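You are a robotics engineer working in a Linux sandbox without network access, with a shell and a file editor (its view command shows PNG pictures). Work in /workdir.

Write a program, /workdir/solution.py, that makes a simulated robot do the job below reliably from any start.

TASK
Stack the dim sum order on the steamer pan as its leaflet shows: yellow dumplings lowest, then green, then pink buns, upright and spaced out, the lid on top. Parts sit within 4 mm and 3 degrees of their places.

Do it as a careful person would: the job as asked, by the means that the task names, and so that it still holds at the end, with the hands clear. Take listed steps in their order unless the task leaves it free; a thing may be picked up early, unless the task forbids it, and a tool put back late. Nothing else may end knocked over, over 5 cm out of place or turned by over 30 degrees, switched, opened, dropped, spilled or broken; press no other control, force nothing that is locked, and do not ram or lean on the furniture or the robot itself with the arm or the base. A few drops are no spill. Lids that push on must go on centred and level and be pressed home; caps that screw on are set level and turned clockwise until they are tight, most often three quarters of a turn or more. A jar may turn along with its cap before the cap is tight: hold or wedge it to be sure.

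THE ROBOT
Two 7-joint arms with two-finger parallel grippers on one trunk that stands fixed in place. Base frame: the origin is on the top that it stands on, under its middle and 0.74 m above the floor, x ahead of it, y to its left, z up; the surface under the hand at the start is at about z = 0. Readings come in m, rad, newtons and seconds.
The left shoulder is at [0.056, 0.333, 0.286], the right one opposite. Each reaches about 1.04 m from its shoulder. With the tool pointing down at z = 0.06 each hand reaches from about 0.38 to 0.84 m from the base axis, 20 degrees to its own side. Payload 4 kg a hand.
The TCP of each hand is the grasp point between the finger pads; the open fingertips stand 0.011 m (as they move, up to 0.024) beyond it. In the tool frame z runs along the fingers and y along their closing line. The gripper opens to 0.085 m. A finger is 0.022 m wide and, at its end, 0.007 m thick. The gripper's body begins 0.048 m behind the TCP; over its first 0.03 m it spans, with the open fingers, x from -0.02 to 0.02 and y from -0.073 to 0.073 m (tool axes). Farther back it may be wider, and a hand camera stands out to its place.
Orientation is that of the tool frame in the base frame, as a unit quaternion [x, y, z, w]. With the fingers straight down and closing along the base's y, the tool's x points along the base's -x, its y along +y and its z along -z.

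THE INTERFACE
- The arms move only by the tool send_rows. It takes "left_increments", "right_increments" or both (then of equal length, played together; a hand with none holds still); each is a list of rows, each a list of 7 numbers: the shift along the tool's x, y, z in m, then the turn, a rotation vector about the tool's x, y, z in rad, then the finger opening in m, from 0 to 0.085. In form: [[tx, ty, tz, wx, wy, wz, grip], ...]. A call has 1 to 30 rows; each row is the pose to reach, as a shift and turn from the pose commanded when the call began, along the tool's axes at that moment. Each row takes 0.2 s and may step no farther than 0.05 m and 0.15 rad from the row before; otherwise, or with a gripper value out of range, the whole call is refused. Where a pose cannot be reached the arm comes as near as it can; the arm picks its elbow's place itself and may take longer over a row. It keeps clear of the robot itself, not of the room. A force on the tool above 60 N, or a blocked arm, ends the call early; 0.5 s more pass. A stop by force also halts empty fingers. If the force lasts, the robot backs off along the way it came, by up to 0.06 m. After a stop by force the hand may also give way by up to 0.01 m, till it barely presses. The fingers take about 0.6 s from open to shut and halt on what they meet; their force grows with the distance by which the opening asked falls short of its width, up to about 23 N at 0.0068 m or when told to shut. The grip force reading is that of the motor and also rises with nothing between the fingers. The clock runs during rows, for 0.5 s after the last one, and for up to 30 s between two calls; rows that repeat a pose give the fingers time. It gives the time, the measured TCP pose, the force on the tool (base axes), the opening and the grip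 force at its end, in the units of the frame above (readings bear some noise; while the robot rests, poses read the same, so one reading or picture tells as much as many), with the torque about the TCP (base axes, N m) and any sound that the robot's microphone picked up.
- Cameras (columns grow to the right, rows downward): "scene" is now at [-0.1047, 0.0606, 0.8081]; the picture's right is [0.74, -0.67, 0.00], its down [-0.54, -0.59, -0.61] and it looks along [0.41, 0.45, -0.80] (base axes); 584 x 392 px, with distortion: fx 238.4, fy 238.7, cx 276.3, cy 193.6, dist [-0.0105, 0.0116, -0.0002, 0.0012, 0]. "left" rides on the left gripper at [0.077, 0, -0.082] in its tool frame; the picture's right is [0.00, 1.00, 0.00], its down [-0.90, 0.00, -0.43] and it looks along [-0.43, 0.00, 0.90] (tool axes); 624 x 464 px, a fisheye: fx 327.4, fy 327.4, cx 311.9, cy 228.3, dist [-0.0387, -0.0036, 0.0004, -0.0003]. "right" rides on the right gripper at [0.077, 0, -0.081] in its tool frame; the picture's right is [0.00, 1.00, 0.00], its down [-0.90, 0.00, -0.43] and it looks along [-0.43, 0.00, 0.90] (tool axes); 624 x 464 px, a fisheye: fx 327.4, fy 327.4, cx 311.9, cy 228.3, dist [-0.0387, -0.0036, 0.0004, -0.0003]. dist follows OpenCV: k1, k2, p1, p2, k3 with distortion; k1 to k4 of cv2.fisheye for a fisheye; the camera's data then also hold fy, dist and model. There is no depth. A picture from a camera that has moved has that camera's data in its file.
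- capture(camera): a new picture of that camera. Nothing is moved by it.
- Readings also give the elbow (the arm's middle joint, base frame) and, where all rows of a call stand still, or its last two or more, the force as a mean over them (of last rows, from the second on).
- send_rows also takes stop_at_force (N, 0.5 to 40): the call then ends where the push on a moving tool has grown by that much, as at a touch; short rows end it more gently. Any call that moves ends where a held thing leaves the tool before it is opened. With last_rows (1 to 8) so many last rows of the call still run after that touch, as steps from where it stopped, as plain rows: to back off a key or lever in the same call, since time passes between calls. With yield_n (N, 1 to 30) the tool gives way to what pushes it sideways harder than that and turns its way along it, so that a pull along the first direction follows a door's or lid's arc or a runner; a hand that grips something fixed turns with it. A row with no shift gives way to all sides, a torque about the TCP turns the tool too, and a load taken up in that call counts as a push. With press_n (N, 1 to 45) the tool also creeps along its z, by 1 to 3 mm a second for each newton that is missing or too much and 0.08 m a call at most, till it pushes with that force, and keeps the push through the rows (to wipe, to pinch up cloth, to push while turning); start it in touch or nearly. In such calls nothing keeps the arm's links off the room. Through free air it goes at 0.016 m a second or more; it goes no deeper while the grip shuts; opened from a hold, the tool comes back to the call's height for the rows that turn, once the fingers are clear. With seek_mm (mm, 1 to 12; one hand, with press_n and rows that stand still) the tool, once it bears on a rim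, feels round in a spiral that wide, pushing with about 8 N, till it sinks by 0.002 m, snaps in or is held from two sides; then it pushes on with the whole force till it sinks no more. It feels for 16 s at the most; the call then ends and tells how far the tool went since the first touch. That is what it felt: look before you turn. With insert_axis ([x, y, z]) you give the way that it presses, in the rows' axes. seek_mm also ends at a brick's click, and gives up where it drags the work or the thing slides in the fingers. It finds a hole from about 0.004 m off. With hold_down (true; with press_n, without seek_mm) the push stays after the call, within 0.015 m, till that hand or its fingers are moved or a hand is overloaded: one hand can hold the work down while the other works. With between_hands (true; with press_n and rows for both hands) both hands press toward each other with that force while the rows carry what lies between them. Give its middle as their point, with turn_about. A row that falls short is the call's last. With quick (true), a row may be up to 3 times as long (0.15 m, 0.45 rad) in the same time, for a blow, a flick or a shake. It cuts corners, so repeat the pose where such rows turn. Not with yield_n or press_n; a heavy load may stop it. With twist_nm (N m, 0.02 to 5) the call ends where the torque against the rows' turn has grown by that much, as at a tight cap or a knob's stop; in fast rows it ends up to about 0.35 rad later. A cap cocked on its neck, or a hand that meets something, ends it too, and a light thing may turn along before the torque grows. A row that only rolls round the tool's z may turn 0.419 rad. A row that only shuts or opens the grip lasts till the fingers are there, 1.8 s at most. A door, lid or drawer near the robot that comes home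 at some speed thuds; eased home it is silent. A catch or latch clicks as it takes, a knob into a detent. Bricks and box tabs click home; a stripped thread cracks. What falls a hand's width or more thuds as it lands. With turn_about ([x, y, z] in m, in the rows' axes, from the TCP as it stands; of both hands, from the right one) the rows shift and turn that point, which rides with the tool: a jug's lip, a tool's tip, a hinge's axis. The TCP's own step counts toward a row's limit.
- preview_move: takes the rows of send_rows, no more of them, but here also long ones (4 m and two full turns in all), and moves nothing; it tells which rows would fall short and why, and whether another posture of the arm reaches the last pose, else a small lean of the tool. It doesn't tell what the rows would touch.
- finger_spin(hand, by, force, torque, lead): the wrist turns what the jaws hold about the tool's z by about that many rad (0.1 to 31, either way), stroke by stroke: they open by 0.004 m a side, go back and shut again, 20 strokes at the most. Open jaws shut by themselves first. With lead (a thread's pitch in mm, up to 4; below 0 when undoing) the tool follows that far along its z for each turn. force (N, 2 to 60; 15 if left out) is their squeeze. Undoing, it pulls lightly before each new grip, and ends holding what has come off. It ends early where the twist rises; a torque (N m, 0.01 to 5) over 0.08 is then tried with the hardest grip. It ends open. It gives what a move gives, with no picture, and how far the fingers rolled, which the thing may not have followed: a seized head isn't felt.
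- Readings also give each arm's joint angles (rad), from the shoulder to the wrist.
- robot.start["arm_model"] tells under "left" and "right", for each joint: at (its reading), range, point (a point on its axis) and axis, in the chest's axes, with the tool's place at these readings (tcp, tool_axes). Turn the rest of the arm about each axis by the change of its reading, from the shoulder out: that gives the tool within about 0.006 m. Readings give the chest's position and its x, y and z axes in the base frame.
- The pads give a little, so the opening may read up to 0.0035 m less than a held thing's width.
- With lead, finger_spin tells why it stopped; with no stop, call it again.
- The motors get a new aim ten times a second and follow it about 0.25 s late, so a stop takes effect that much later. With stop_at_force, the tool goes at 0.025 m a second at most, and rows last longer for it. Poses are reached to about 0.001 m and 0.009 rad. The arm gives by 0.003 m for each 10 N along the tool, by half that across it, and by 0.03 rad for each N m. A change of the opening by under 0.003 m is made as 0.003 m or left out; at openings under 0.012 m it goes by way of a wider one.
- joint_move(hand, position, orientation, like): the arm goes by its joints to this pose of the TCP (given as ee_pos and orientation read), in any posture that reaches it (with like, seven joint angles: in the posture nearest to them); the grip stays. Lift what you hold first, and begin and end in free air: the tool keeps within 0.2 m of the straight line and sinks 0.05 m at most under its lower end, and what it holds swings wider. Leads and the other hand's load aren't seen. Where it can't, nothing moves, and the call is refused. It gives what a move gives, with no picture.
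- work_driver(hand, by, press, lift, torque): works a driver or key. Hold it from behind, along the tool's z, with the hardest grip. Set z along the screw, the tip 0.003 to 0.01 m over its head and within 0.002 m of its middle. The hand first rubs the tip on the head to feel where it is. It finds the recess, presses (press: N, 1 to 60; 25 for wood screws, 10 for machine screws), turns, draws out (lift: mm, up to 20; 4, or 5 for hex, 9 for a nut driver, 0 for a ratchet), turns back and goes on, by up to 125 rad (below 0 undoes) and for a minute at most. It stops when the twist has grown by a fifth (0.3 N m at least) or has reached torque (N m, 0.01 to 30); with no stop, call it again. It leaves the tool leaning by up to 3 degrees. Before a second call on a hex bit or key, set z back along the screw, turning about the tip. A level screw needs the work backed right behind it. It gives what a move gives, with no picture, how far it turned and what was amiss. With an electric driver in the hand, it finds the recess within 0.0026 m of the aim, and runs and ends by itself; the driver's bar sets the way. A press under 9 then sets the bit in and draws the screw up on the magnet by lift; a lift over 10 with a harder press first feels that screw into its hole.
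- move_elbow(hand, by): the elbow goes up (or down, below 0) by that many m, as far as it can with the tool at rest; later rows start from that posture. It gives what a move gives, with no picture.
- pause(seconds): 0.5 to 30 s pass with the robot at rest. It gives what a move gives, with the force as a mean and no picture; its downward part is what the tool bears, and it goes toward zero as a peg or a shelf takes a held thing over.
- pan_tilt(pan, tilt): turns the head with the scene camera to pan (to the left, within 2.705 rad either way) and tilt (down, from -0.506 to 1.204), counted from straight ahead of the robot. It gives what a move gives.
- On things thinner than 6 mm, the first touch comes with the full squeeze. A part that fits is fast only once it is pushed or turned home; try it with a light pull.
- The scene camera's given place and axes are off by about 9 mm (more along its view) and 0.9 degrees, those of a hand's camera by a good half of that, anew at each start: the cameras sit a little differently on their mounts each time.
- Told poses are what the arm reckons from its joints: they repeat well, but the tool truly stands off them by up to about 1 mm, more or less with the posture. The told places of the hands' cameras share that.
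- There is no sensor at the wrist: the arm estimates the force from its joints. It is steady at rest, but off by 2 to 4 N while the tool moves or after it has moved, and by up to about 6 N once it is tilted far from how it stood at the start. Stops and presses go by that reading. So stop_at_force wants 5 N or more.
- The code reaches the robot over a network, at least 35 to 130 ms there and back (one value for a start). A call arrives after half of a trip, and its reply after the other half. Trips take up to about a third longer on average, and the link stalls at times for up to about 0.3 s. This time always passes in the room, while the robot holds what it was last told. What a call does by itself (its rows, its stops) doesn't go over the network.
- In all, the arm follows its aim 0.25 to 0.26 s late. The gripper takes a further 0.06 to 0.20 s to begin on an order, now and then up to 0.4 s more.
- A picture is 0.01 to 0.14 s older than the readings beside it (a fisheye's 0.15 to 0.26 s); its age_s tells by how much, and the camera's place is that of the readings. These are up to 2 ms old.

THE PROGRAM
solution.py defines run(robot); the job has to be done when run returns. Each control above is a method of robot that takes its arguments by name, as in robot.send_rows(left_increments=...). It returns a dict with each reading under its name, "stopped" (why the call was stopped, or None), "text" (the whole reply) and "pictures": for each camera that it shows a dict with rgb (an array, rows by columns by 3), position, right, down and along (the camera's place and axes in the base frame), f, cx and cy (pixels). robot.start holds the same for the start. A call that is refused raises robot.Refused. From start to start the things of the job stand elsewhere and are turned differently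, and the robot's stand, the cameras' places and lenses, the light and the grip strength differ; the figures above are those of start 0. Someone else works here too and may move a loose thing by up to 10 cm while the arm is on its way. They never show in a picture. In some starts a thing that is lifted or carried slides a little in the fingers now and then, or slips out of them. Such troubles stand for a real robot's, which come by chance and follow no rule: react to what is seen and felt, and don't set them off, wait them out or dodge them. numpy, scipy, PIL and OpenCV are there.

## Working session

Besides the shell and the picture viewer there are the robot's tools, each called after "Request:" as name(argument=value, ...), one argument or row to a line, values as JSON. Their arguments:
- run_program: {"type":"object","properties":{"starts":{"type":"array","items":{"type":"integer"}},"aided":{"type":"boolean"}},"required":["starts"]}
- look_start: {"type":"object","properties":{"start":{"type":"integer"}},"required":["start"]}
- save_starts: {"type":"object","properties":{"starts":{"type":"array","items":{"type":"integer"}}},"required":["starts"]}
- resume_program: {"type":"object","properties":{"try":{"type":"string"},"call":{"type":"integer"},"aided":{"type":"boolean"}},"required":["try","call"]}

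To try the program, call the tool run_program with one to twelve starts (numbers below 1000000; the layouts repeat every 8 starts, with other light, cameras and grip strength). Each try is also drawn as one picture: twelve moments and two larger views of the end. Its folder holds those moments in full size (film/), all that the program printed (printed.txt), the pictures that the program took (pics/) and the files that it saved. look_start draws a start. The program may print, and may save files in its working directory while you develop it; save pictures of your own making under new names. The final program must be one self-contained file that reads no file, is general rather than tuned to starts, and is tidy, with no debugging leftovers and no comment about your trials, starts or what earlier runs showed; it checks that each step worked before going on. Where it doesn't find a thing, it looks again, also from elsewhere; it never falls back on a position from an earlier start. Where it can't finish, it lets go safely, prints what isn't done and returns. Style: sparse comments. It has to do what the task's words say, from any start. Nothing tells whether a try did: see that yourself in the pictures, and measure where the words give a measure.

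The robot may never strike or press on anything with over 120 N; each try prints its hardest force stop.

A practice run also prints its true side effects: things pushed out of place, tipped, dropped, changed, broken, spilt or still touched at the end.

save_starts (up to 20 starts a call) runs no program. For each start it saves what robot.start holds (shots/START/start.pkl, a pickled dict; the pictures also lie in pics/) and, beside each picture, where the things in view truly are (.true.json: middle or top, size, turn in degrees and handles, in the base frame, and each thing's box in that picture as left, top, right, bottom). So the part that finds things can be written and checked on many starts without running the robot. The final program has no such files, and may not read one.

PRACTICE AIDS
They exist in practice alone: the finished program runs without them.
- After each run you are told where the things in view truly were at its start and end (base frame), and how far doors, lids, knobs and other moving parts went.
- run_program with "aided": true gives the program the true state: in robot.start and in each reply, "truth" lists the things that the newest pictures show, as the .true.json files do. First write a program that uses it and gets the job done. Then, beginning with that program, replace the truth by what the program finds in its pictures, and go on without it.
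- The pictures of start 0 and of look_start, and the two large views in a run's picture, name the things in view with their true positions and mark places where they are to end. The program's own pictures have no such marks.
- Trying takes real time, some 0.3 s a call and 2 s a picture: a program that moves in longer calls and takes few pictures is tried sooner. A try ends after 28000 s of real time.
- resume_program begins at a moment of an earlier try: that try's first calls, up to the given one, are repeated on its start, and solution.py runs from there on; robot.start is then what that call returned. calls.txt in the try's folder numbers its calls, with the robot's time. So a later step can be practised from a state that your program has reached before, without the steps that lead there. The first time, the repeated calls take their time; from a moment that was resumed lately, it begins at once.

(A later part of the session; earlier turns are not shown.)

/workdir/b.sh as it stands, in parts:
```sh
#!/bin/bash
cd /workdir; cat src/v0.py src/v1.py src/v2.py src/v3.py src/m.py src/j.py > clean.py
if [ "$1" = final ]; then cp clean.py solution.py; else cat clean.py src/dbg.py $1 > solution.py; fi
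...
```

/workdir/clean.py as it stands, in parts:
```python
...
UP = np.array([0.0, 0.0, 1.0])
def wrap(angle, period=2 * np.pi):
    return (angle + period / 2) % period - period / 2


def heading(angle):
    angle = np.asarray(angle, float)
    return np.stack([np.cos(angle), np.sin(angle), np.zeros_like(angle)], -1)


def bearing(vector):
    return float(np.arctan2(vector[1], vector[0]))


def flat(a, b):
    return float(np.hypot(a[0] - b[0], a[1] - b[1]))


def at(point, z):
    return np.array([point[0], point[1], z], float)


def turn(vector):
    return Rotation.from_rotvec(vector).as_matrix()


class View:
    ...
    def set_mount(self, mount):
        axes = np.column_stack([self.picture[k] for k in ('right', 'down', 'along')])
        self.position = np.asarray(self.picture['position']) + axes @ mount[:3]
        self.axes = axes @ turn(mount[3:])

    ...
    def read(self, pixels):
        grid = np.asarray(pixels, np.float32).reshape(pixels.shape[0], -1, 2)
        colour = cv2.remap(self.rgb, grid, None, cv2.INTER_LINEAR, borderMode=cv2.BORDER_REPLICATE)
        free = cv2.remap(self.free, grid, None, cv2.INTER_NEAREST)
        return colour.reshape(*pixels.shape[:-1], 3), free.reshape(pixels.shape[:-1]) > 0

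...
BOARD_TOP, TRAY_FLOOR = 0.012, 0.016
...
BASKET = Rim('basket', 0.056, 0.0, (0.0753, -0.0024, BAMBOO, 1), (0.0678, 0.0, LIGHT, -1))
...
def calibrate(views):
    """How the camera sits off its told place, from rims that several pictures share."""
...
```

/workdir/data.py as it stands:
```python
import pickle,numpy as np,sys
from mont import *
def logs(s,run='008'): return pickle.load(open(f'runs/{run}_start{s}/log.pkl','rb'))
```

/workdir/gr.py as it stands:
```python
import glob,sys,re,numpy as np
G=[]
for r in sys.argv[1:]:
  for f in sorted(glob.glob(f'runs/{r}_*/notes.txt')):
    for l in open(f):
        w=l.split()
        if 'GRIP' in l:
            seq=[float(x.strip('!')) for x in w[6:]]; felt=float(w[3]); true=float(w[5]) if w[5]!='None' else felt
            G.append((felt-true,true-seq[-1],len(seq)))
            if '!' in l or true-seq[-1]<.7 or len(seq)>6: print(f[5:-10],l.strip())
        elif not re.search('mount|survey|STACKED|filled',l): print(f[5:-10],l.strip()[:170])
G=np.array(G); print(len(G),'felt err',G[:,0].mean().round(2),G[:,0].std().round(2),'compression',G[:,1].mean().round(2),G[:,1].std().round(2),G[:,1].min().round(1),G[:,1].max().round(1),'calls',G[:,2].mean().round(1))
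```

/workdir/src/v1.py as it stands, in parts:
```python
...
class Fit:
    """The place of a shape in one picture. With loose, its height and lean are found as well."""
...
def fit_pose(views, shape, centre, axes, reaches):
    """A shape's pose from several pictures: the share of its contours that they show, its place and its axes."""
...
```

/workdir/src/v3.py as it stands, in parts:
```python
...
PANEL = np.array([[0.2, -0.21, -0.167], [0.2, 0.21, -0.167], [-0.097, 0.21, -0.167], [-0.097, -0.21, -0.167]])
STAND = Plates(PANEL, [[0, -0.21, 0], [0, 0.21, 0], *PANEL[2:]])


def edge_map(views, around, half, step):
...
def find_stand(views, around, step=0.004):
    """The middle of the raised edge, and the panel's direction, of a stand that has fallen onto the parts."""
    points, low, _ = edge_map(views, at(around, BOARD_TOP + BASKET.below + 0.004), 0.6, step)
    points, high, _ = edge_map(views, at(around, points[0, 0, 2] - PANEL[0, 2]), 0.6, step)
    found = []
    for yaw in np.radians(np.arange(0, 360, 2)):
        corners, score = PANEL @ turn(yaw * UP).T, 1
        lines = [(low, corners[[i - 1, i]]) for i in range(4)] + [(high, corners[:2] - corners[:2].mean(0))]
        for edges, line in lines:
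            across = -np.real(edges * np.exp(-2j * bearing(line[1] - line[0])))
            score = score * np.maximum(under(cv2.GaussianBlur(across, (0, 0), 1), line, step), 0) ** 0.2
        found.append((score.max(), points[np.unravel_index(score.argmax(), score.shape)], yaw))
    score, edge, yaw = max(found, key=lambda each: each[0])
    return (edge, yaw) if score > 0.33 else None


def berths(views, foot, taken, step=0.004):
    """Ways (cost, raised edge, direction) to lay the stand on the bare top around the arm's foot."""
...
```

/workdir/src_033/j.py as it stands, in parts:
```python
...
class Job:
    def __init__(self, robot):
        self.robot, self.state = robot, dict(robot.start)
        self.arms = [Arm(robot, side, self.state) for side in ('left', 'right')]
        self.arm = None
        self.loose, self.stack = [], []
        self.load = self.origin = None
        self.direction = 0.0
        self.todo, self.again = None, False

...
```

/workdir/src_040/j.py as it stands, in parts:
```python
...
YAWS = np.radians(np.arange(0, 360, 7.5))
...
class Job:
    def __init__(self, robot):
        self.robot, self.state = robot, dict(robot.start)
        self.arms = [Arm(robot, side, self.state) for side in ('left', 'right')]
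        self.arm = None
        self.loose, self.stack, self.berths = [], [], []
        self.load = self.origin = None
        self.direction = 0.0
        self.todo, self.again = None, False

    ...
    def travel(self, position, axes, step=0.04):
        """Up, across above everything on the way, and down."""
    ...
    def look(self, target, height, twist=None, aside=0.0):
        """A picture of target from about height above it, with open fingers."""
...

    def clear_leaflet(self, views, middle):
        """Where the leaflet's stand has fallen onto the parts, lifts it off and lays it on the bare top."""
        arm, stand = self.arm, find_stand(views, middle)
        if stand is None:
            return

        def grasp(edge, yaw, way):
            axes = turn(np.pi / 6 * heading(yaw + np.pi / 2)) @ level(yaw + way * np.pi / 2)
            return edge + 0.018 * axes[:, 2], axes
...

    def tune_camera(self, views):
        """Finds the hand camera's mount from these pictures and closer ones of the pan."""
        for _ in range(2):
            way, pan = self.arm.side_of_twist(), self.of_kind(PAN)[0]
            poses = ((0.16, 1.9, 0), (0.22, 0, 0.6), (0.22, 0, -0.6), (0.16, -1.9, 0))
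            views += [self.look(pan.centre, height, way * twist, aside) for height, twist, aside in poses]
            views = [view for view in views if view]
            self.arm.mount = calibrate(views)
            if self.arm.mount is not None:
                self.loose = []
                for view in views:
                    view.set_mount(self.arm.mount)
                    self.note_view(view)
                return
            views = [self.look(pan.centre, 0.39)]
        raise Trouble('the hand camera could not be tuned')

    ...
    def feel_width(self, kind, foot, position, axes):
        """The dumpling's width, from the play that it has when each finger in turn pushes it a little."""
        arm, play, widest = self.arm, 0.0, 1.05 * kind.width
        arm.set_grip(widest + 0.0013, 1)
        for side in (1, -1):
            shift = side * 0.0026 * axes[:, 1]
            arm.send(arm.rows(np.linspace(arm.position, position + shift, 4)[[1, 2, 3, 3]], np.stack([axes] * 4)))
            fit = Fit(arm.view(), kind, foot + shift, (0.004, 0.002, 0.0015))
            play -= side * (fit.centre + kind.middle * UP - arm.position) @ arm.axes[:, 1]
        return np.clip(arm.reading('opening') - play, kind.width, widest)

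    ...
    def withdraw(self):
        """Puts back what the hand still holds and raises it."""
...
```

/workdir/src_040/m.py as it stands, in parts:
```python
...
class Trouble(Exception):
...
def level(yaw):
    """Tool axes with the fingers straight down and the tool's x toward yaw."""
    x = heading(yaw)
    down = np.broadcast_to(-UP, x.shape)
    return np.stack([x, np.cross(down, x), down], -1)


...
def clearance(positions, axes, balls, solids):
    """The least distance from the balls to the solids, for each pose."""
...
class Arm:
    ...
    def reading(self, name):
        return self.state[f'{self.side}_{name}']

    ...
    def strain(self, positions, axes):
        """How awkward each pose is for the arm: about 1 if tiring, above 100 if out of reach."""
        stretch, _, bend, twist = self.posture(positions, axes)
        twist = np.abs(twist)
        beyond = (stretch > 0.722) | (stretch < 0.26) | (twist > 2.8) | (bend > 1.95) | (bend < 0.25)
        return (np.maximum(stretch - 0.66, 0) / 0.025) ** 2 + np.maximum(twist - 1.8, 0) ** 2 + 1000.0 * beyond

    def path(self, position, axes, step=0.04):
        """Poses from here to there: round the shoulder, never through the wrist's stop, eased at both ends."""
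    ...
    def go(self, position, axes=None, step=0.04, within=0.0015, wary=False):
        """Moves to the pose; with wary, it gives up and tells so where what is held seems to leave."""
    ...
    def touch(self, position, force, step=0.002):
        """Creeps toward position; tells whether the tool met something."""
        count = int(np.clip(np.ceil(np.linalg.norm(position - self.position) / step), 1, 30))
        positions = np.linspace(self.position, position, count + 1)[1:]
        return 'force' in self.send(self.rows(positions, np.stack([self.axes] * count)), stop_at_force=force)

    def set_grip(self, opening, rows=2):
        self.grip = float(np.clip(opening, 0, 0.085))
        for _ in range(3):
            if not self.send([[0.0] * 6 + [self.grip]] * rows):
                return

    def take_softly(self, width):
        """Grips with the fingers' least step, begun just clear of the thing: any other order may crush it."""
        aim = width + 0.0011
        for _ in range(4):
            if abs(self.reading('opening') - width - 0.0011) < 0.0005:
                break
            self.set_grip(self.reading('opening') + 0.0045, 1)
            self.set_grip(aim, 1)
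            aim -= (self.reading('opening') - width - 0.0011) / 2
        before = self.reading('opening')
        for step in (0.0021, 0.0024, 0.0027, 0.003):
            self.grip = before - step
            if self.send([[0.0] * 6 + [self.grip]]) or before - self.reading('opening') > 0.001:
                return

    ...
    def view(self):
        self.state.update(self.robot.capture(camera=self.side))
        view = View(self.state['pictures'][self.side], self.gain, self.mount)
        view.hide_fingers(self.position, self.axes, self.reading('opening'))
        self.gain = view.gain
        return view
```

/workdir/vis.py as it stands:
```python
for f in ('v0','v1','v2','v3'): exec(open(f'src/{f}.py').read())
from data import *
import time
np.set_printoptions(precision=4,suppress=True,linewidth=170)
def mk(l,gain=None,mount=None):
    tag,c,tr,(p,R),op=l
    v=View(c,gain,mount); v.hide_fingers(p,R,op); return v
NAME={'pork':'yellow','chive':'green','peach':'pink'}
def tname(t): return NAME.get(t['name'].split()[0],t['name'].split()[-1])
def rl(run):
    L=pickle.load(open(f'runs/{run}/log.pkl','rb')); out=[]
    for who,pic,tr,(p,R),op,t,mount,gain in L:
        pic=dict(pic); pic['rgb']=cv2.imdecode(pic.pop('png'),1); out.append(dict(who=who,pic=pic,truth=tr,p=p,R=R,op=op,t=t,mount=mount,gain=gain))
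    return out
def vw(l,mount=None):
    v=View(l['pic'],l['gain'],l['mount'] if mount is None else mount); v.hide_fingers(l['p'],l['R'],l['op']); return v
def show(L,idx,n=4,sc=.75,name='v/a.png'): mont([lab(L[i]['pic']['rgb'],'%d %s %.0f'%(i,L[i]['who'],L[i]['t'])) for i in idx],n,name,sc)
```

View /workdir/v/a.png

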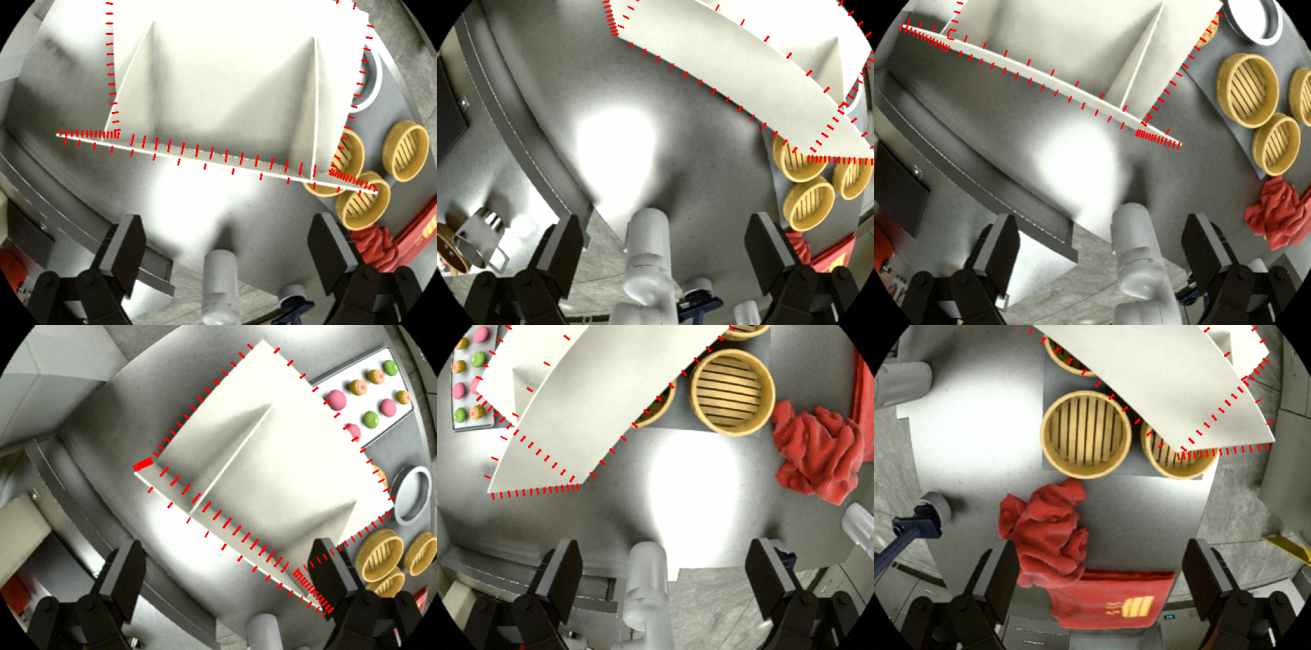

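```bash
cd /workdir; python3 - <<'E'
exec(open('vis.py').read())
for run in ('040_start69','040_start77','033_start5'):
    L=rl(run); V=[vw(l) for l in L[:17]]; g=np.array([.513,.311,.239])
    for n in (5,9,17):
        W=sorted(V,key=lambda v:flat(v.position,g))[:n]; s,c,A=fit_pose(W,STAND,g,turn(.7*UP),(.03,.02,.012,.007,.005)); print(run,n,round(s,2),c)
    t0=time.time(); m=calibrate(V[:8]); print(m,time.time()-t0)
    if m is not None:
        for v in V: v.set_mount(m)
        s,c,A=fit_pose(sorted(V,key=lambda v:flat(v.position,g))[:5],STAND,g,turn(.7*UP),(.03,.02,.012,.007,.005)); print('  cal',round(s,2),c)
E
grep -h mount runs/040_start77/notes.txt runs/033_start5/notes.txt
```

```text
040_start69 5 0.68 [0.5133 0.3098 0.2547]
040_start69 9 0.59 [0.5132 0.3097 0.2532]
040_start69 17 0.59 [0.5173 0.311  0.2542]
None 3.404507875442505
040_start77 5 0.54 [0.5131 0.3105 0.2408]
040_start77 9 0.59 [0.5147 0.3095 0.2431]
040_start77 17 0.55 [0.515  0.3088 0.242 ]
None 3.234586477279663
033_start5 5 0.56 [0.5201 0.3153 0.2556]
033_start5 9 0.56 [0.5192 0.315  0.2559]
033_start5 17 0.55 [0.5149 0.3192 0.2544]
None 3.0980567932128906
 157.3 mount left [-0.9, -2.7, -0.9, -2.9, -2.7, -11.0] 15
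 152.4 mount left [4.2, 0.3, 11.0, 2.3, 1.8, -1.6] 15
```

```bash
cd /workdir; python3 - <<'E'
def sub(f,a,b,n=1):
    s=open(f).read(); assert s.count(a)>=1,(f,a); open(f,'w').write(s.replace(a,b) if n==0 else s.replace(a,b,n))
J='src/j.py'
s=open(J).read(); a=s.index("    def clear_leaflet("); b=s.index("    def tune_camera(")
s=s[:a]+'''    def carry_stand(self, edge, frame, places):
        """Takes the stand by its raised edge to the best of places; gives its pose if it slipped out on the way."""
        arm = self.arm
        holds = [turn([0, np.pi / 6, 0]) @ level(way * np.pi / 2) for way in (1, -1)]
        hold = min(holds, key=lambda hold: arm.strain(edge, frame @ hold))

        def grasp(edge, frame):
            return edge + 0.018 * frame @ hold[:, 2], frame @ hold

        position, axes = grasp(edge, frame)
        yaw = bearing(frame[:, 0])
        ends = [(cost + 2 * abs(wrap(angle - yaw)), grasp(place, turn(angle * UP))) for cost, place, angle in places]
        ends = [end for _, end in sorted(ends, key=lambda end: end[0] + arm.strain(*end[1])) if arm.strain(*end) < 100]
        if not ends or arm.strain(position, axes) > 100:
            raise Trouble('the leaflet cannot be reached or has no room')
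        arm.grip = 0.06
        self.travel(position - 0.06 * axes[:, 2], axes)
        if arm.touch(position, 10, 0.005):
            raise Trouble('the edge of the leaflet was missed')
        arm.set_grip(0.0, 4)
        self.origin = position, axes, 0.06
        held = arm.go(*grasp(at(edge, EDGE_HEIGHT + 0.04), turn(yaw * UP)), 0.012, 0.004, wary=True)
        outline = np.linspace(PANEL, np.roll(PANEL, 1, 0), 12).reshape(-1, 3) @ hold - 0.018 * UP
        balls = np.column_stack([outline, np.full(len(outline), 0.02)])
        columns = [[*each.shoulder[:2], -1, 0.06, 1] for each in self.arms]
        for end, axes in ends:
            above = at(end, arm.position[2])
            if clearance(*arm.path(above, axes), balls, columns).min() > 0:
                break
        else:
            raise Trouble('there is no way for the leaflet')
        held = held and arm.reading('opening') > 0.001 and arm.go(above, axes, 0.02, 0.004, wary=True)
        if held and arm.go(end + 0.025 * UP, axes, 0.012, 0.004, wary=True):
            arm.touch(end - 0.002 * UP, 7)
        slipped = None if held else (at(arm.position - 0.018 * arm.axes[:, 2], EDGE_HEIGHT), arm.axes @ hold.T)
        self.origin = None
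        arm.set_grip(0.06)
        arm.go(arm.position - 0.06 * arm.axes[:, 2], within=0.008)
        self.withdraw()
        return slipped

    def clear_leaflet(self, views, middle):
        """Where the leaflet's stand has fallen onto the parts, lifts it off and lays it on the bare top."""
        stand, foot = find_stand(views, middle), self.arm.shoulder
        if stand is None:
            return
        print('The leaflet lies on the parts; it is laid aside.')
        edge, frame = stand
        places = list(berths(views, foot, [(edge + 0.05 * frame[:, 0], 0.22), (foot, 0.09)]))
        bias = (fit_stand(views, edge, frame)[0] - edge) * UP
        self.loose = []
        for _ in range(3):
            stand = self.carry_stand(edge, frame, places)
            if stand is None:
                return
            views = [self.look(at(stand[0] + 0.15 * heading(angle), 0.05), 0.39) for angle in YAWS[::8]]
            edge, frame = fit_stand([view for view in views if view], *stand)
            edge -= bias
        raise Trouble('the leaflet does not stay in the fingers')

'''+s[b:]
s=s.replace("self.loose, self.stack, self.berths = [], [], []","self.loose, self.stack = [], []")
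s=s.replace("""        for side in (1, -1):
            shift = side * 0.0026 * axes[:, 1]
""","""        for side in (1, -1):
            shift = side * 0.0032 * axes[:, 1]
""")
s=s.replace("fit = Fit(arm.view(), kind, foot + shift, (0.004, 0.002, 0.0015))","fit = Fit(arm.view(), kind, foot + 0.7 * shift, (0.004, 0.002, 0.0015))")
open(J,'w').write(s)
sub('src/m.py',"""        aim = width + 0.0011
        for _ in range(4):
            if abs(self.reading('opening') - width - 0.0011) < 0.0005:
                break
            self.set_grip(self.reading('opening') + 0.0045, 1)
            self.set_grip(aim, 1)
            aim -= (self.reading('opening') - width - 0.0011) / 2
""","""        aim = start = width + 0.0008
        for _ in range(4):
            if abs(self.reading('opening') - start) < 0.00065:
                break
            self.set_grip(self.reading('opening') + 0.004, 1)
            self.set_grip(aim, 1)
            aim -= (self.reading('opening') - start) / 2
""")
V='src/v3.py'
sub(V,"*PANEL[2:]])\n","*PANEL[2:]])\nEDGE_HEIGHT = BOARD_TOP + BASKET.below + 0.004 - PANEL[0, 2]\n")
sub(V,'''"""The middle of the raised edge, and the panel's direction, of a stand''','''"""The middle of the raised edge, and the axes, of a stand''')
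sub(V,"at(around, BOARD_TOP + BASKET.below + 0.004)","at(around, EDGE_HEIGHT + PANEL[0, 2])")
sub(V,"at(around, points[0, 0, 2] - PANEL[0, 2])","at(around, EDGE_HEIGHT)")
sub(V,"    return (edge, yaw) if score > 0.33 else None\n",'''    return (edge, turn(yaw * UP)) if score > 0.33 else None


def fit_stand(views, edge, axes):
    """The pose of a stand that has come down from this one, level or with its heavy side on the top."""
    fits = [fit_pose(views, STAND, edge - 0.2 * lean * UP, axes @ turn([roll, -lean, 0]), (0.03, 0.02, 0.012, 0.005))
            for lean, roll in ((0, 0), (0.12, 0), (0.24, 0), (0.12, 0.15), (0.12, -0.15))]
    return max(fits, key=lambda fit: fit[0])[1:]
''')
E
./b.sh
```

```text
(no output)
```

Request:
run_program(
  starts=[69,78,79,80,81,83,84,85,86,87],
  aided=true,
)

```text
start 69: the program ran to its end; ended at 686 s after 495 calls; force stops 0; side effects: none; picture: runs/042_start69/film.png
truly, at the start (base frame, m): dim sum basket middle [0.602, 0.106, 0.04], turned 78.0 degrees; pork dumpling middle [0.738, 0.605, 0.03], turned 79.0 degrees; pork dumpling middle [0.692, 0.689, 0.03], turned 129.0 degrees; pork dumpling middle [0.631, 0.702, 0.03], turned 179.0 degrees; pork dumpling middle [0.495, 0.653, 0.03], turned -131.0 degrees; dim sum basket middle [0.428, 0.13, 0.04], turned 79.0 degrees; chive dumpling middle [0.753, 0.677, 0.032], turned 79.0 degrees; chive dumpling middle [0.617, 0.629, 0.032], turned 129.0 degrees; chive dumpling middle [0.51, 0.726, 0.032], turned 179.0 degrees; dim sum basket middle [0.461, 0.302, 0.04], turned 79.0 degrees; peach bun middle [0.677, 0.617, 0.034], turned 79.0 degrees; peach bun middle [0.556, 0.641, 0.034], turned 129.0 degrees; peach bun middle [0.57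, 0.714, 0.034], turned 179.0 degrees; dim sum lid middle [0.5, 0.504, 0.042], turned 79.0 degrees; staff t-shirt middle [0.301, -0.097, 0.044], its own corners (two of the hem, then the upper outer ends) [[0.395, -0.107, 0.004], [0.287, -0.113, 0.002], [0.405, 0.014, 0.012], [0.358, -0.169, 0.001]], the middle of its top edge [0.199, -0.043, 0.005], 12% lying open; dim sum leaflet middle [0.564, 0.353, 0.089], turned 130.0 degrees
truly, at the end (base frame, m): dim sum basket middle [0.629, 0.38, 0.122], turned 79.0 degrees; dim sum basket middle [0.628, 0.381, 0.171], turned 77.0 degrees; dim sum basket middle [0.627, 0.38, 0.073], turned 79.0 degrees; dim sum lid middle [0.629, 0.381, 0.222], turned 78.0 degrees; steamer pan middle [0.628, 0.381, 0.032], turned 79.0 degrees; dim sum board middle [0.569, 0.393, 0.006], turned 79.0 degrees; dim sum tray middle [0.624, 0.665, 0.018], turned 79.0 degrees; folded staff t-shirt middle [0.414, -0.383, 0.029], turned 80.0 degrees
The leaflet lies on the parts; it is laid aside.
The order is stacked.
end t 685.5 calls 356 pics 131 elbow 0.100

start 78: the simulator could not run this start; take another

start 79: the program ran to its end; ended at 546 s after 430 calls; force stops 0; side effects: none; picture: runs/042_start79/film.png
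truly, at the start (base frame, m): dim sum basket middle [0.269, -0.226, 0.04], turned 35.0 degrees; pork dumpling middle [0.713, 0.04, 0.03], turned 35.0 degrees; pork dumpling middle [0.738, 0.133, 0.03], turned 85.0 degrees; pork dumpling middle [0.703, 0.184, 0.03], turned 135.0 degrees; pork dumpling middle [0.571, 0.243, 0.03], turned -175.0 degrees; dim sum basket middle [0.161, -0.089, 0.04], turned 35.0 degrees; chive dumpling middle [0.774, 0.082, 0.032], turned 35.0 degrees; chive dumpling middle [0.642, 0.141, 0.032], turned 85.0 degrees; chive dumpling middle [0.632, 0.285, 0.032], turned 135.0 degrees; dim sum basket middle [0.304, 0.011, 0.04], turned 35.0 degrees; peach bun middle [0.677, 0.09, 0.034], turned 35.0 degrees; peach bun middle [0.606, 0.192, 0.034], turned 85.0 degrees; peach bun middle [0.667, 0.234, 0.034], turned 135.0 degrees; dim sum lid middle [0.471, 0.131, 0.042], turned 35.0 degrees; dim sum leaflet middle [0.338, 0.308, 0.133], turned 37.0 degrees; steamer pan middle [0.479, -0.046, 0.032], turned 35.0 degrees
truly, at the end (base frame, m): dim sum basket middle [0.478, -0.046, 0.122], turned 34.0 degrees; dim sum basket middle [0.478, -0.046, 0.171], turned 35.0 degrees; dim sum basket middle [0.479, -0.046, 0.073], turned 35.0 degrees; dim sum lid middle [0.478, -0.046, 0.222], turned 35.0 degrees; steamer pan middle [0.479, -0.046, 0.032], turned 35.0 degrees; dim sum board middle [0.444, 0.003, 0.006], turned 35.0 degrees; dim sum tray middle [0.672, 0.162, 0.018], turned 35.0 degrees; dim sum leaflet middle [0.338, 0.308, 0.133], turned 37.0 degrees
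The order is stacked.
end t 546.4 calls 311 pics 115 elbow 0.159

start 80: the program ran to its end; ended at 570 s after 449 calls; force stops 0; side effects: none; picture: runs/042_start80/film.png
truly, at the start (base frame, m): dim sum basket middle [0.548, 0.223, 0.04], turned 82.0 degrees; pork dumpling middle [0.657, 0.729, 0.03], turned 82.0 degrees; pork dumpling middle [0.606, 0.811, 0.03], turned 132.0 degrees; pork dumpling middle [0.545, 0.82, 0.03], turned -178.0 degrees; pork dumpling middle [0.411, 0.764, 0.03], turned -128.0 degrees; dim sum basket middle [0.375, 0.238, 0.04], turned 82.0 degrees; chive dumpling middle [0.667, 0.802, 0.032], turned 82.0 degrees; chive dumpling middle [0.534, 0.746, 0.032], turned 132.0 degrees; chive dumpling middle [0.422, 0.837, 0.032], turned -178.0 degrees; dim sum basket middle [0.399, 0.411, 0.04], turned 82.0 degrees; peach bun middle [0.596, 0.738, 0.034], turned 82.0 degrees; peach bun middle [0.473, 0.755, 0.034], turned 132.0 degrees; peach bun middle [0.483, 0.828, 0.034], turned -178.0 degrees; dim sum lid middle [0.425, 0.614, 0.042], turned 82.0 degrees; staff t-shirt middle [0.261, 0.004, 0.044], its own corners (two of the hem, then the upper outer ends) [[0.356, -0.001, 0.004], [0.248, -0.014, 0.002], [0.359, 0.12, 0.012], [0.321, -0.065, 0.001]], the middle of its top edge [0.156, 0.051, 0.005], 12% lying open; dim sum leaflet middle [0.221, 0.59, 0.133], turned 82.0 degrees
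truly, at the end (base frame, m): dim sum basket middle [0.562, 0.498, 0.122], turned 82.0 degrees; dim sum basket middle [0.561, 0.499, 0.171], turned 82.0 degrees; dim sum basket middle [0.562, 0.499, 0.073], turned 82.0 degrees; dim sum lid middle [0.56, 0.5, 0.222], turned 82.0 degrees; steamer pan middle [0.56, 0.499, 0.032], turned 82.0 degrees; dim sum board middle [0.501, 0.508, 0.006], turned 82.0 degrees; dim sum leaflet middle [0.221, 0.59, 0.133], turned 82.0 degrees; dim sum tray middle [0.539, 0.783, 0.018], turned 82.0 degrees
The order is stacked.
end t 570.0 calls 325 pics 116 elbow 0.116

start 81: the program ran to its end; ended at 627 s after 494 calls; force stops 0; side effects: none; picture: runs/042_start81/film.png
truly, at the start (base frame, m): dim sum basket middle [0.23, -0.228, 0.04], turned 33.0 degrees; pork dumpling middle [0.681, 0.025, 0.03], turned 33.0 degrees; pork dumpling middle [0.708, 0.118, 0.03], turned 83.0 degrees; pork dumpling middle [0.674, 0.169, 0.03], turned 133.0 degrees; pork dumpling middle [0.544, 0.232, 0.03], turned -177.0 degrees; dim sum basket middle [0.125, -0.088, 0.04], turned 33.0 degrees; chive dumpling middle [0.742, 0.066, 0.032], turned 33.0 degrees; chive dumpling middle [0.612, 0.129, 0.032], turned 83.0 degrees; chive dumpling middle [0.606, 0.273, 0.032], turned 133.0 degrees; dim sum basket middle [0.271, 0.008, 0.04], turned 33.0 degrees; peach bun middle [0.646, 0.077, 0.034], turned 33.0 degrees; peach bun middle [0.578, 0.18, 0.034], turned 83.0 degrees; peach bun middle [0.64, 0.221, 0.034], turned 133.0 degrees; dim sum lid middle [0.441, 0.123, 0.042], turned 33.0 degrees; dim sum leaflet middle [0.338, 0.31, 0.133], turned 37.0 degrees; steamer pan middle [0.444, -0.054, 0.032], turned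 33.0 degrees
truly, at the end (base frame, m): dim sum basket middle [0.442, -0.053, 0.122], turned 33.0 degrees; dim sum basket middle [0.443, -0.053, 0.171], turned 33.0 degrees; dim sum basket middle [0.445, -0.054, 0.073], turned 33.0 degrees; dim sum lid middle [0.443, -0.054, 0.222], turned 33.0 degrees; steamer pan middle [0.444, -0.054, 0.032], turned 33.0 degrees; dim sum board middle [0.411, -0.004, 0.006], turned 33.0 degrees; dim sum tray middle [0.643, 0.149, 0.018], turned 33.0 degrees; dim sum leaflet middle [0.338, 0.31, 0.133], turned 37.0 degrees
The order is stacked.
end t 627.4 calls 352 pics 132 elbow 0.105

start 83: the program ran to its end; ended at 572 s after 452 calls; force stops 0; side effects: none; picture: runs/042_start83/film.png
truly, at the start (base frame, m): dim sum basket middle [0.574, 0.185, 0.04], turned 80.0 degrees; pork dumpling middle [0.702, 0.686, 0.03], turned 80.0 degrees; pork dumpling middle [0.655, 0.77, 0.03], turned 130.0 degrees; pork dumpling middle [0.594, 0.781, 0.03], turned 180.0 degrees; pork dumpling middle [0.458, 0.731, 0.03], turned -130.0 degrees; dim sum basket middle [0.401, 0.207, 0.04], turned 80.0 degrees; chive dumpling middle [0.716, 0.759, 0.032], turned 80.0 degrees; chive dumpling middle [0.58, 0.709, 0.032], turned 130.0 degrees; chive dumpling middle [0.472, 0.803, 0.032], turned 180.0 degrees; dim sum basket middle [0.432, 0.379, 0.04], turned 80.0 degrees; peach bun middle [0.641, 0.697, 0.034], turned 80.0 degrees; peach bun middle [0.519, 0.72, 0.034], turned 130.0 degrees; peach bun middle [0.533, 0.792, 0.034], turned 180.0 degrees; dim sum lid middle [0.466, 0.581, 0.042], turned 80.0 degrees; dim sum leaflet middle [0.248, 0.59, 0.133], turned 79.0 degrees; staff t-shirt middle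 [0.278, -0.023, 0.044], its own corners (two of the hem, then the upper outer ends) [[0.372, -0.031, 0.004], [0.264, -0.04, 0.002], [0.38, 0.09, 0.012], [0.336, -0.094, 0.001]], the middle of its top edge [0.175, 0.029, 0.005], 12% lying open
truly, at the end (base frame, m): dim sum basket middle [0.596, 0.461, 0.122], turned 80.0 degrees; dim sum basket middle [0.597, 0.46, 0.171], turned 80.0 degrees; dim sum basket middle [0.597, 0.46, 0.073], turned 80.0 degrees; dim sum lid middle [0.597, 0.46, 0.222], turned 79.0 degrees; steamer pan middle [0.596, 0.461, 0.032], turned 80.0 degrees; dim sum board middle [0.537, 0.471, 0.006], turned 80.0 degrees; dim sum tray middle [0.587, 0.745, 0.018], turned 80.0 degrees; dim sum leaflet middle [0.248, 0.59, 0.133], turned 79.0 degrees
The order is stacked.
end t 571.5 calls 331 pics 114 elbow 0.129

start 84: the program ran to its end; ended at 592 s after 436 calls; force stops 0; side effects: none; picture: runs/042_start84/film.png
truly, at the start (base frame, m): dim sum basket middle [0.572, 0.184, 0.04], turned 78.0 degrees; pork dumpling middle [0.716, 0.681, 0.03], turned 78.0 degrees; pork dumpling middle [0.671, 0.766, 0.03], turned 128.0 degrees; pork dumpling middle [0.611, 0.779, 0.03], turned 178.0 degrees; pork dumpling middle [0.474, 0.733, 0.03], turned -132.0 degrees; dim sum basket middle [0.4, 0.211, 0.04], turned 78.0 degrees; chive dumpling middle [0.732, 0.753, 0.032], turned 78.0 degrees; chive dumpling middle [0.595, 0.707, 0.032], turned 128.0 degrees; chive dumpling middle [0.489, 0.805, 0.032], turned 178.0 degrees; dim sum basket middle [0.436, 0.382, 0.04], turned 78.0 degrees; peach bun middle [0.656, 0.694, 0.034], turned 78.0 degrees; peach bun middle [0.534, 0.72, 0.034], turned 128.0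 degrees; peach bun middle [0.55, 0.792, 0.034], turned 178.0 degrees; dim sum lid middle [0.476, 0.583, 0.042], turned 78.0 degrees; staff t-shirt middle [0.27, -0.015, 0.044], its own corners (two of the hem, then the upper outer ends) [[0.364, -0.026, 0.004], [0.255, -0.031, 0.002], [0.375, 0.095, 0.012], [0.325, -0.088, 0.001]], the middle of its top edge [0.168, 0.04, 0.005], 12% lying open; dim sum leaflet middle [0.259, 0.617, 0.133], turned 72.0 degrees
truly, at the end (base frame, m): dim sum basket middle [0.603, 0.458, 0.122], turned 78.0 degrees; dim sum basket middle [0.603, 0.458, 0.171], turned 78.0 degrees; dim sum basket middle [0.604, 0.458, 0.073], turned 78.0 degrees; dim sum lid middle [0.603, 0.458, 0.222], turned 77.0 degrees; steamer pan middle [0.603, 0.458, 0.032], turned 78.0 degrees; dim sum board middle [0.544, 0.471, 0.006], turned 78.0 degrees; dim sum tray middle [0.603, 0.743, 0.018], turned 78.0 degrees; dim sum leaflet middle [0.259, 0.617, 0.133], turned 72.0 degrees
The order is stacked.
end t 591.8 calls 314 pics 116 elbow 0.116

start 85: the program ran to its end; ended at 679 s after 500 calls; force stops 0; side effects: none; picture: runs/042_start85/film.png
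truly, at the start (base frame, m): dim sum basket middle [0.602, 0.106, 0.04], turned 78.0 degrees; pork dumpling middle [0.738, 0.605, 0.03], turned 79.0 degrees; pork dumpling middle [0.692, 0.689, 0.03], turned 129.0 degrees; pork dumpling middle [0.631, 0.702, 0.03], turned 179.0 degrees; pork dumpling middle [0.495, 0.653, 0.03], turned -131.0 degrees; dim sum basket middle [0.428, 0.13, 0.04], turned 79.0 degrees; chive dumpling middle [0.753, 0.677, 0.032], turned 79.0 degrees; chive dumpling middle [0.617, 0.629, 0.032], turned 129.0 degrees; chive dumpling middle [0.51, 0.726, 0.032], turned 179.0 degrees; dim sum basket middle [0.461, 0.302, 0.04], turned 79.0 degrees; peach bun middle [0.677, 0.617, 0.034], turned 79.0 degrees; peach bun middle [0.556, 0.641, 0.034], turned 129.0 degrees; peach bun middle [0.57, 0.714, 0.034], turned 179.0 degrees; dim sum lid middle [0.5, 0.504, 0.042], turned 79.0 degrees; dim sum tray middle [0.624, 0.665, 0.018], turned 79.0 degrees; dim sum leaflet middle [0.564, 0.353, 0.089], turned 130.0 degrees
truly, at the end (base frame, m): dim sum basket middle [0.628, 0.38, 0.122], turned 79.0 degrees; dim sum basket middle [0.628, 0.381, 0.171], turned 78.0 degrees; dim sum basket middle [0.628, 0.382, 0.073], turned 79.0 degrees; dim sum lid middle [0.628, 0.381, 0.222], turned 79.0 degrees; steamer pan middle [0.628, 0.381, 0.032], turned 79.0 degrees; dim sum board middle [0.569, 0.393, 0.006], turned 79.0 degrees; dim sum tray middle [0.624, 0.665, 0.018], turned 79.0 degrees; folded staff t-shirt middle [0.414, -0.383, 0.029], turned 80.0 degrees
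The leaflet lies on the parts; it is laid aside.
The order is stacked.
end t 679.4 calls 363 pics 130 elbow 0.118

start 86: the program ran to its end; ended at 592 s after 471 calls; force stops 0; side effects: none; picture: runs/042_start86/film.png
truly, at the start (base frame, m): dim sum basket middle [0.6, 0.128, 0.04], turned 81.0 degrees; pork dumpling middle [0.717, 0.632, 0.03], turned 81.0 degrees; pork dumpling middle [0.668, 0.715, 0.03], turned 131.0 degrees; pork dumpling middle [0.606, 0.725, 0.03], turned -179.0 degrees; pork dumpling middle [0.472, 0.671, 0.03], turned -129.0 degrees; dim sum basket middle [0.426, 0.146, 0.04], turned 81.0 degrees; chive dumpling middle [0.729, 0.705, 0.032], turned 81.0 degrees; chive dumpling middle [0.595, 0.652, 0.032], turned 131.0 degrees; chive dumpling middle [0.484, 0.744, 0.032], turned -179.0 degrees; dim sum basket middle [0.454, 0.319, 0.04], turned 81.0 degrees; peach bun middle [0.656, 0.642, 0.034], turned 81.0 degrees; peach bun middle [0.533, 0.661, 0.034], turned 131.0 degrees; peach bun middle [0.545, 0.734, 0.034], turned -179.0 degrees; dim sum lid middle [0.483, 0.522, 0.042], turned 81.0 degrees; folded staff t-shirt middle [0.433, -0.367, 0.029], turned 82.0 degrees; folded staff t-shirt middle [0.439, -0.362, 0.01], turned 80.0 degrees
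truly, at the end (base frame, m): dim sum basket middle [0.617, 0.402, 0.122], turned 80.0 degrees; dim sum basket middle [0.617, 0.404, 0.171], turned 81.0 degrees; dim sum basket middle [0.617, 0.403, 0.073], turned 81.0 degrees; dim sum lid middle [0.616, 0.404, 0.222], turned 81.0 degrees; steamer pan middle [0.616, 0.404, 0.032], turned 81.0 degrees; dim sum board middle [0.557, 0.414, 0.006], turned 81.0 degrees; dim sum tray middle [0.601, 0.688, 0.018], turned 81.0 degrees; folded staff t-shirt middle [0.433, -0.367, 0.029], turned 82.0 degrees
The order is stacked.
end t 592.4 calls 338 pics 127 elbow 0.102

start 87: the program ran to its end; ended at 575 s after 476 calls; force stops 0; side effects: none; picture: runs/042_start87/film.png
truly, at the start (base frame, m): dim sum basket middle [0.269, -0.226, 0.04], turned 35.0 degrees; pork dumpling middle [0.713, 0.04, 0.03], turned 35.0 degrees; pork dumpling middle [0.738, 0.133, 0.03], turned 85.0 degrees; pork dumpling middle [0.703, 0.184, 0.03], turned 135.0 degrees; pork dumpling middle [0.571, 0.243, 0.03], turned -175.0 degrees; dim sum basket middle [0.161, -0.089, 0.04], turned 35.0 degrees; chive dumpling middle [0.774, 0.082, 0.032], turned 35.0 degrees; chive dumpling middle [0.642, 0.141, 0.032], turned 85.0 degrees; chive dumpling middle [0.632, 0.285, 0.032], turned 135.0 degrees; dim sum basket middle [0.304, 0.011, 0.04], turned 35.0 degrees; peach bun middle [0.677, 0.09, 0.034], turned 35.0 degrees; peach bun middle [0.606, 0.192, 0.034], turned 85.0 degrees; peach bun middle [0.667, 0.234, 0.034], turned 135.0 degrees; dim sum lid middle [0.471, 0.131, 0.042], turned 35.0 degrees; dim sum leaflet middle [0.338, 0.308, 0.133], turned 37.0 degrees; steamer pan middle [0.479, -0.046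, 0.032], turned 35.0 degrees
truly, at the end (base frame, m): dim sum basket middle [0.479, -0.045, 0.122], turned 34.0 degrees; dim sum basket middle [0.479, -0.046, 0.171], turned 35.0 degrees; dim sum basket middle [0.479, -0.045, 0.073], turned 35.0 degrees; dim sum lid middle [0.479, -0.045, 0.222], turned 35.0 degrees; steamer pan middle [0.479, -0.046, 0.032], turned 35.0 degrees; dim sum board middle [0.444, 0.003, 0.006], turned 35.0 degrees; dim sum tray middle [0.672, 0.162, 0.018], turned 35.0 degrees; dim sum leaflet middle [0.338, 0.308, 0.133], turned 37.0 degrees
The order is stacked.
end t 574.6 calls 349 pics 123 elbow 0.136
```

```bash
cd /workdir; python3 ev.py 042; python3 gr.py 042
```

```text
042_start69    b1(-1,-1|+0) b2(+1,-1|+0) b3(+0,+0|-2) lid(+1,+0|-1) y4 1.6/1.9 t0 g3 1.0/1.4 t0 p3 1.0/1.0 t0
042_start79    b1(+0,+0|+0) b2(-1,+0|-1) b3(-1,+0|+0) lid(-1,+0|+0) y4 1.2/1.2 t0 g3 2.2/1.4 t0 p3 1.6/1.0 t0
042_start80    b1(+2,+0|+0) b2(+2,-1|+0) b3(+1,+0|+0) lid(+0,+1|+0) y4 2.2/1.8 t0 g3 1.9/1.2 t0 p3 1.4/1.5 t0
042_start81    b1(+1,+0|+0) b2(-2,+1|+0) b3(-1,+1|+0) lid(-1,+0|+0) y4 1.5/2.5 t0 g3 2.3/1.6 t0 p3 3.2/1.7 t0
042_start83    b1(+1,-1|+0) b2(+0,+0|+0) b3(+1,-1|+0) lid(+1,-1|-1) y4 1.3/1.0 t0 g3 1.3/1.3 t0 p3 2.2/0.8 t0
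042_start84    b1(+1,+0|+0) b2(+0,+0|+0) b3(+0,+0|+0) lid(+0,+0|-1) y4 1.3/1.5 t0 g3 0.9/0.9 t0 p3 1.8/1.8 t0
042_start85    b1(+0,+1|+0) b2(+0,-1|+0) b3(+0,+0|-1) lid(+0,+0|+0) y4 1.9/1.7 t0 g3 1.0/0.8 t0 p3 1.5/1.3 t0
042_start86    b1(+1,-1|+0) b2(+1,-2|-1) b3(+1,+0|+0) lid(+0,+0|+0) y4 1.2/1.5 t0 g3 1.7/1.3 t0 p3 2.6/2.1 t0
042_start87    b1(+0,+1|+0) b2(+0,+1|-1) b3(+0,+0|+0) lid(+0,+1|+0) y4 2.3/1.6 t0 g3 2.1/1.3 t0 p3 1.6/1.6 t0
042_start69 116.4 touch False [-0.4, 0.7, 1.6] [-2.0, 0.7, -1.3]
042_start79 211.5   GRIP felt 32.4 true 31.4 38.4 33.4 30.8
042_start79 243.1   loose basket ([-0.0, -2.1, -10.0], [1.0, 1.8], 35.5, 's0.96') true-est [0.8, 0.2, 3.1] yaw 34.0 tilt 0
042_start79 280.7   GRIP felt 38.2 true 37.4 44.5 39.1 36.9
042_start80 194.2   GRIP felt 32.0 true 31.5 38.5 33.1 31.0
042_start81 19.4 elbow left [220.0, 58.0] dt 2.3 shift [0.0, -0.1, -0.1] [-0.52, 0.19, -0.97, 1.57, 0.16, 1.46, 2.69]
042_start81 220.9    holds True true-est [0.1, 3.1, 0.6] yaw 134.0 tilt 0 op -1.5
042_start81 225.5    holds True true-est [0.9, 3.2, -0.1] yaw 119.0 tilt 0 op -1.5
042_start81 227.1    holds True true-est [0.5, 3.3, 0.4] yaw 118.0 tilt 0 op -1.5
042_start81 263.4 yellow set from [451.0, -18.0, 57.0] tilt 0.15 stray
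042_start81 273.0 yellow moved from [544.0, 232.0, 16.0] tilt 0.01
042_start81 273.8 yellow moved from [544.0, 233.0, 16.0] tilt 0.01
042_start81 354.7   GRIP felt 38.3 true 37.1 44.5 39.3 36.9
042_start81 570.7    holds True true-est [0.3, 2.5, -0.1] yaw 83.0 tilt 1 op -2.2
042_start81 576.4    holds True true-est [-0.5, 2.4, 0.0] yaw 120.0 tilt 0 op -2.2
042_start81 577.9    holds True true-est [-0.1, 2.8, 0.5] yaw 120.0 tilt 1 op -2.2
042_start83 181.4   GRIP felt 32.2 true 31.5 38.4 33.6 30.8
042_start85 329.0   GRIP felt 32.2 true 31.5 38.4 33.2 30.8
042_start85 363.0   loose basket ([0.4, -3.5, -3.4], [-0.7, 2.2], 80.5, 's0.92') true-est [0.3, 2.6, 3.7] yaw 79.0 tilt 0
042_start86 191.9   GRIP felt 31.4 true 31.4 38.8 32.0 30.4!
042_start86 193.8    holds False true-est [-1.3, 3.1, -49.7] yaw -178.0 tilt 0 op -1.0
042_start86 193.8 yellow missed from [606.0, 723.0, 16.0] tilt 0.15
042_start86 268.0   loose basket ([0.1, -2.8, -3.8], [0.1, 2.0], 81.8, 's0.94') true-est [0.5, 2.3, 2.7] yaw 80.0 tilt 1
042_start86 381.4 STOP stopped in row 15 (left hand): the held thing left the tool; the comma rows 15 grip 37.1 36.9
042_start87 9.4 elbow left [136.0, 55.0] dt 1.9 shift [-0.1, 0.0, 0.1] [-0.19, 0.34, -0.56, 1.36, 0.18, 1.49, 2.79]
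042_start87 210.1   GRIP felt 32.0 true 31.5 38.4 33.3 30.9
042_start87 353.3 green set from [510.0, -43.0, 106.0] tilt 0.15 stray
93 felt err 0.26 0.33 compression 1.48 0.41 0.2 2.3 calls 3.0
```

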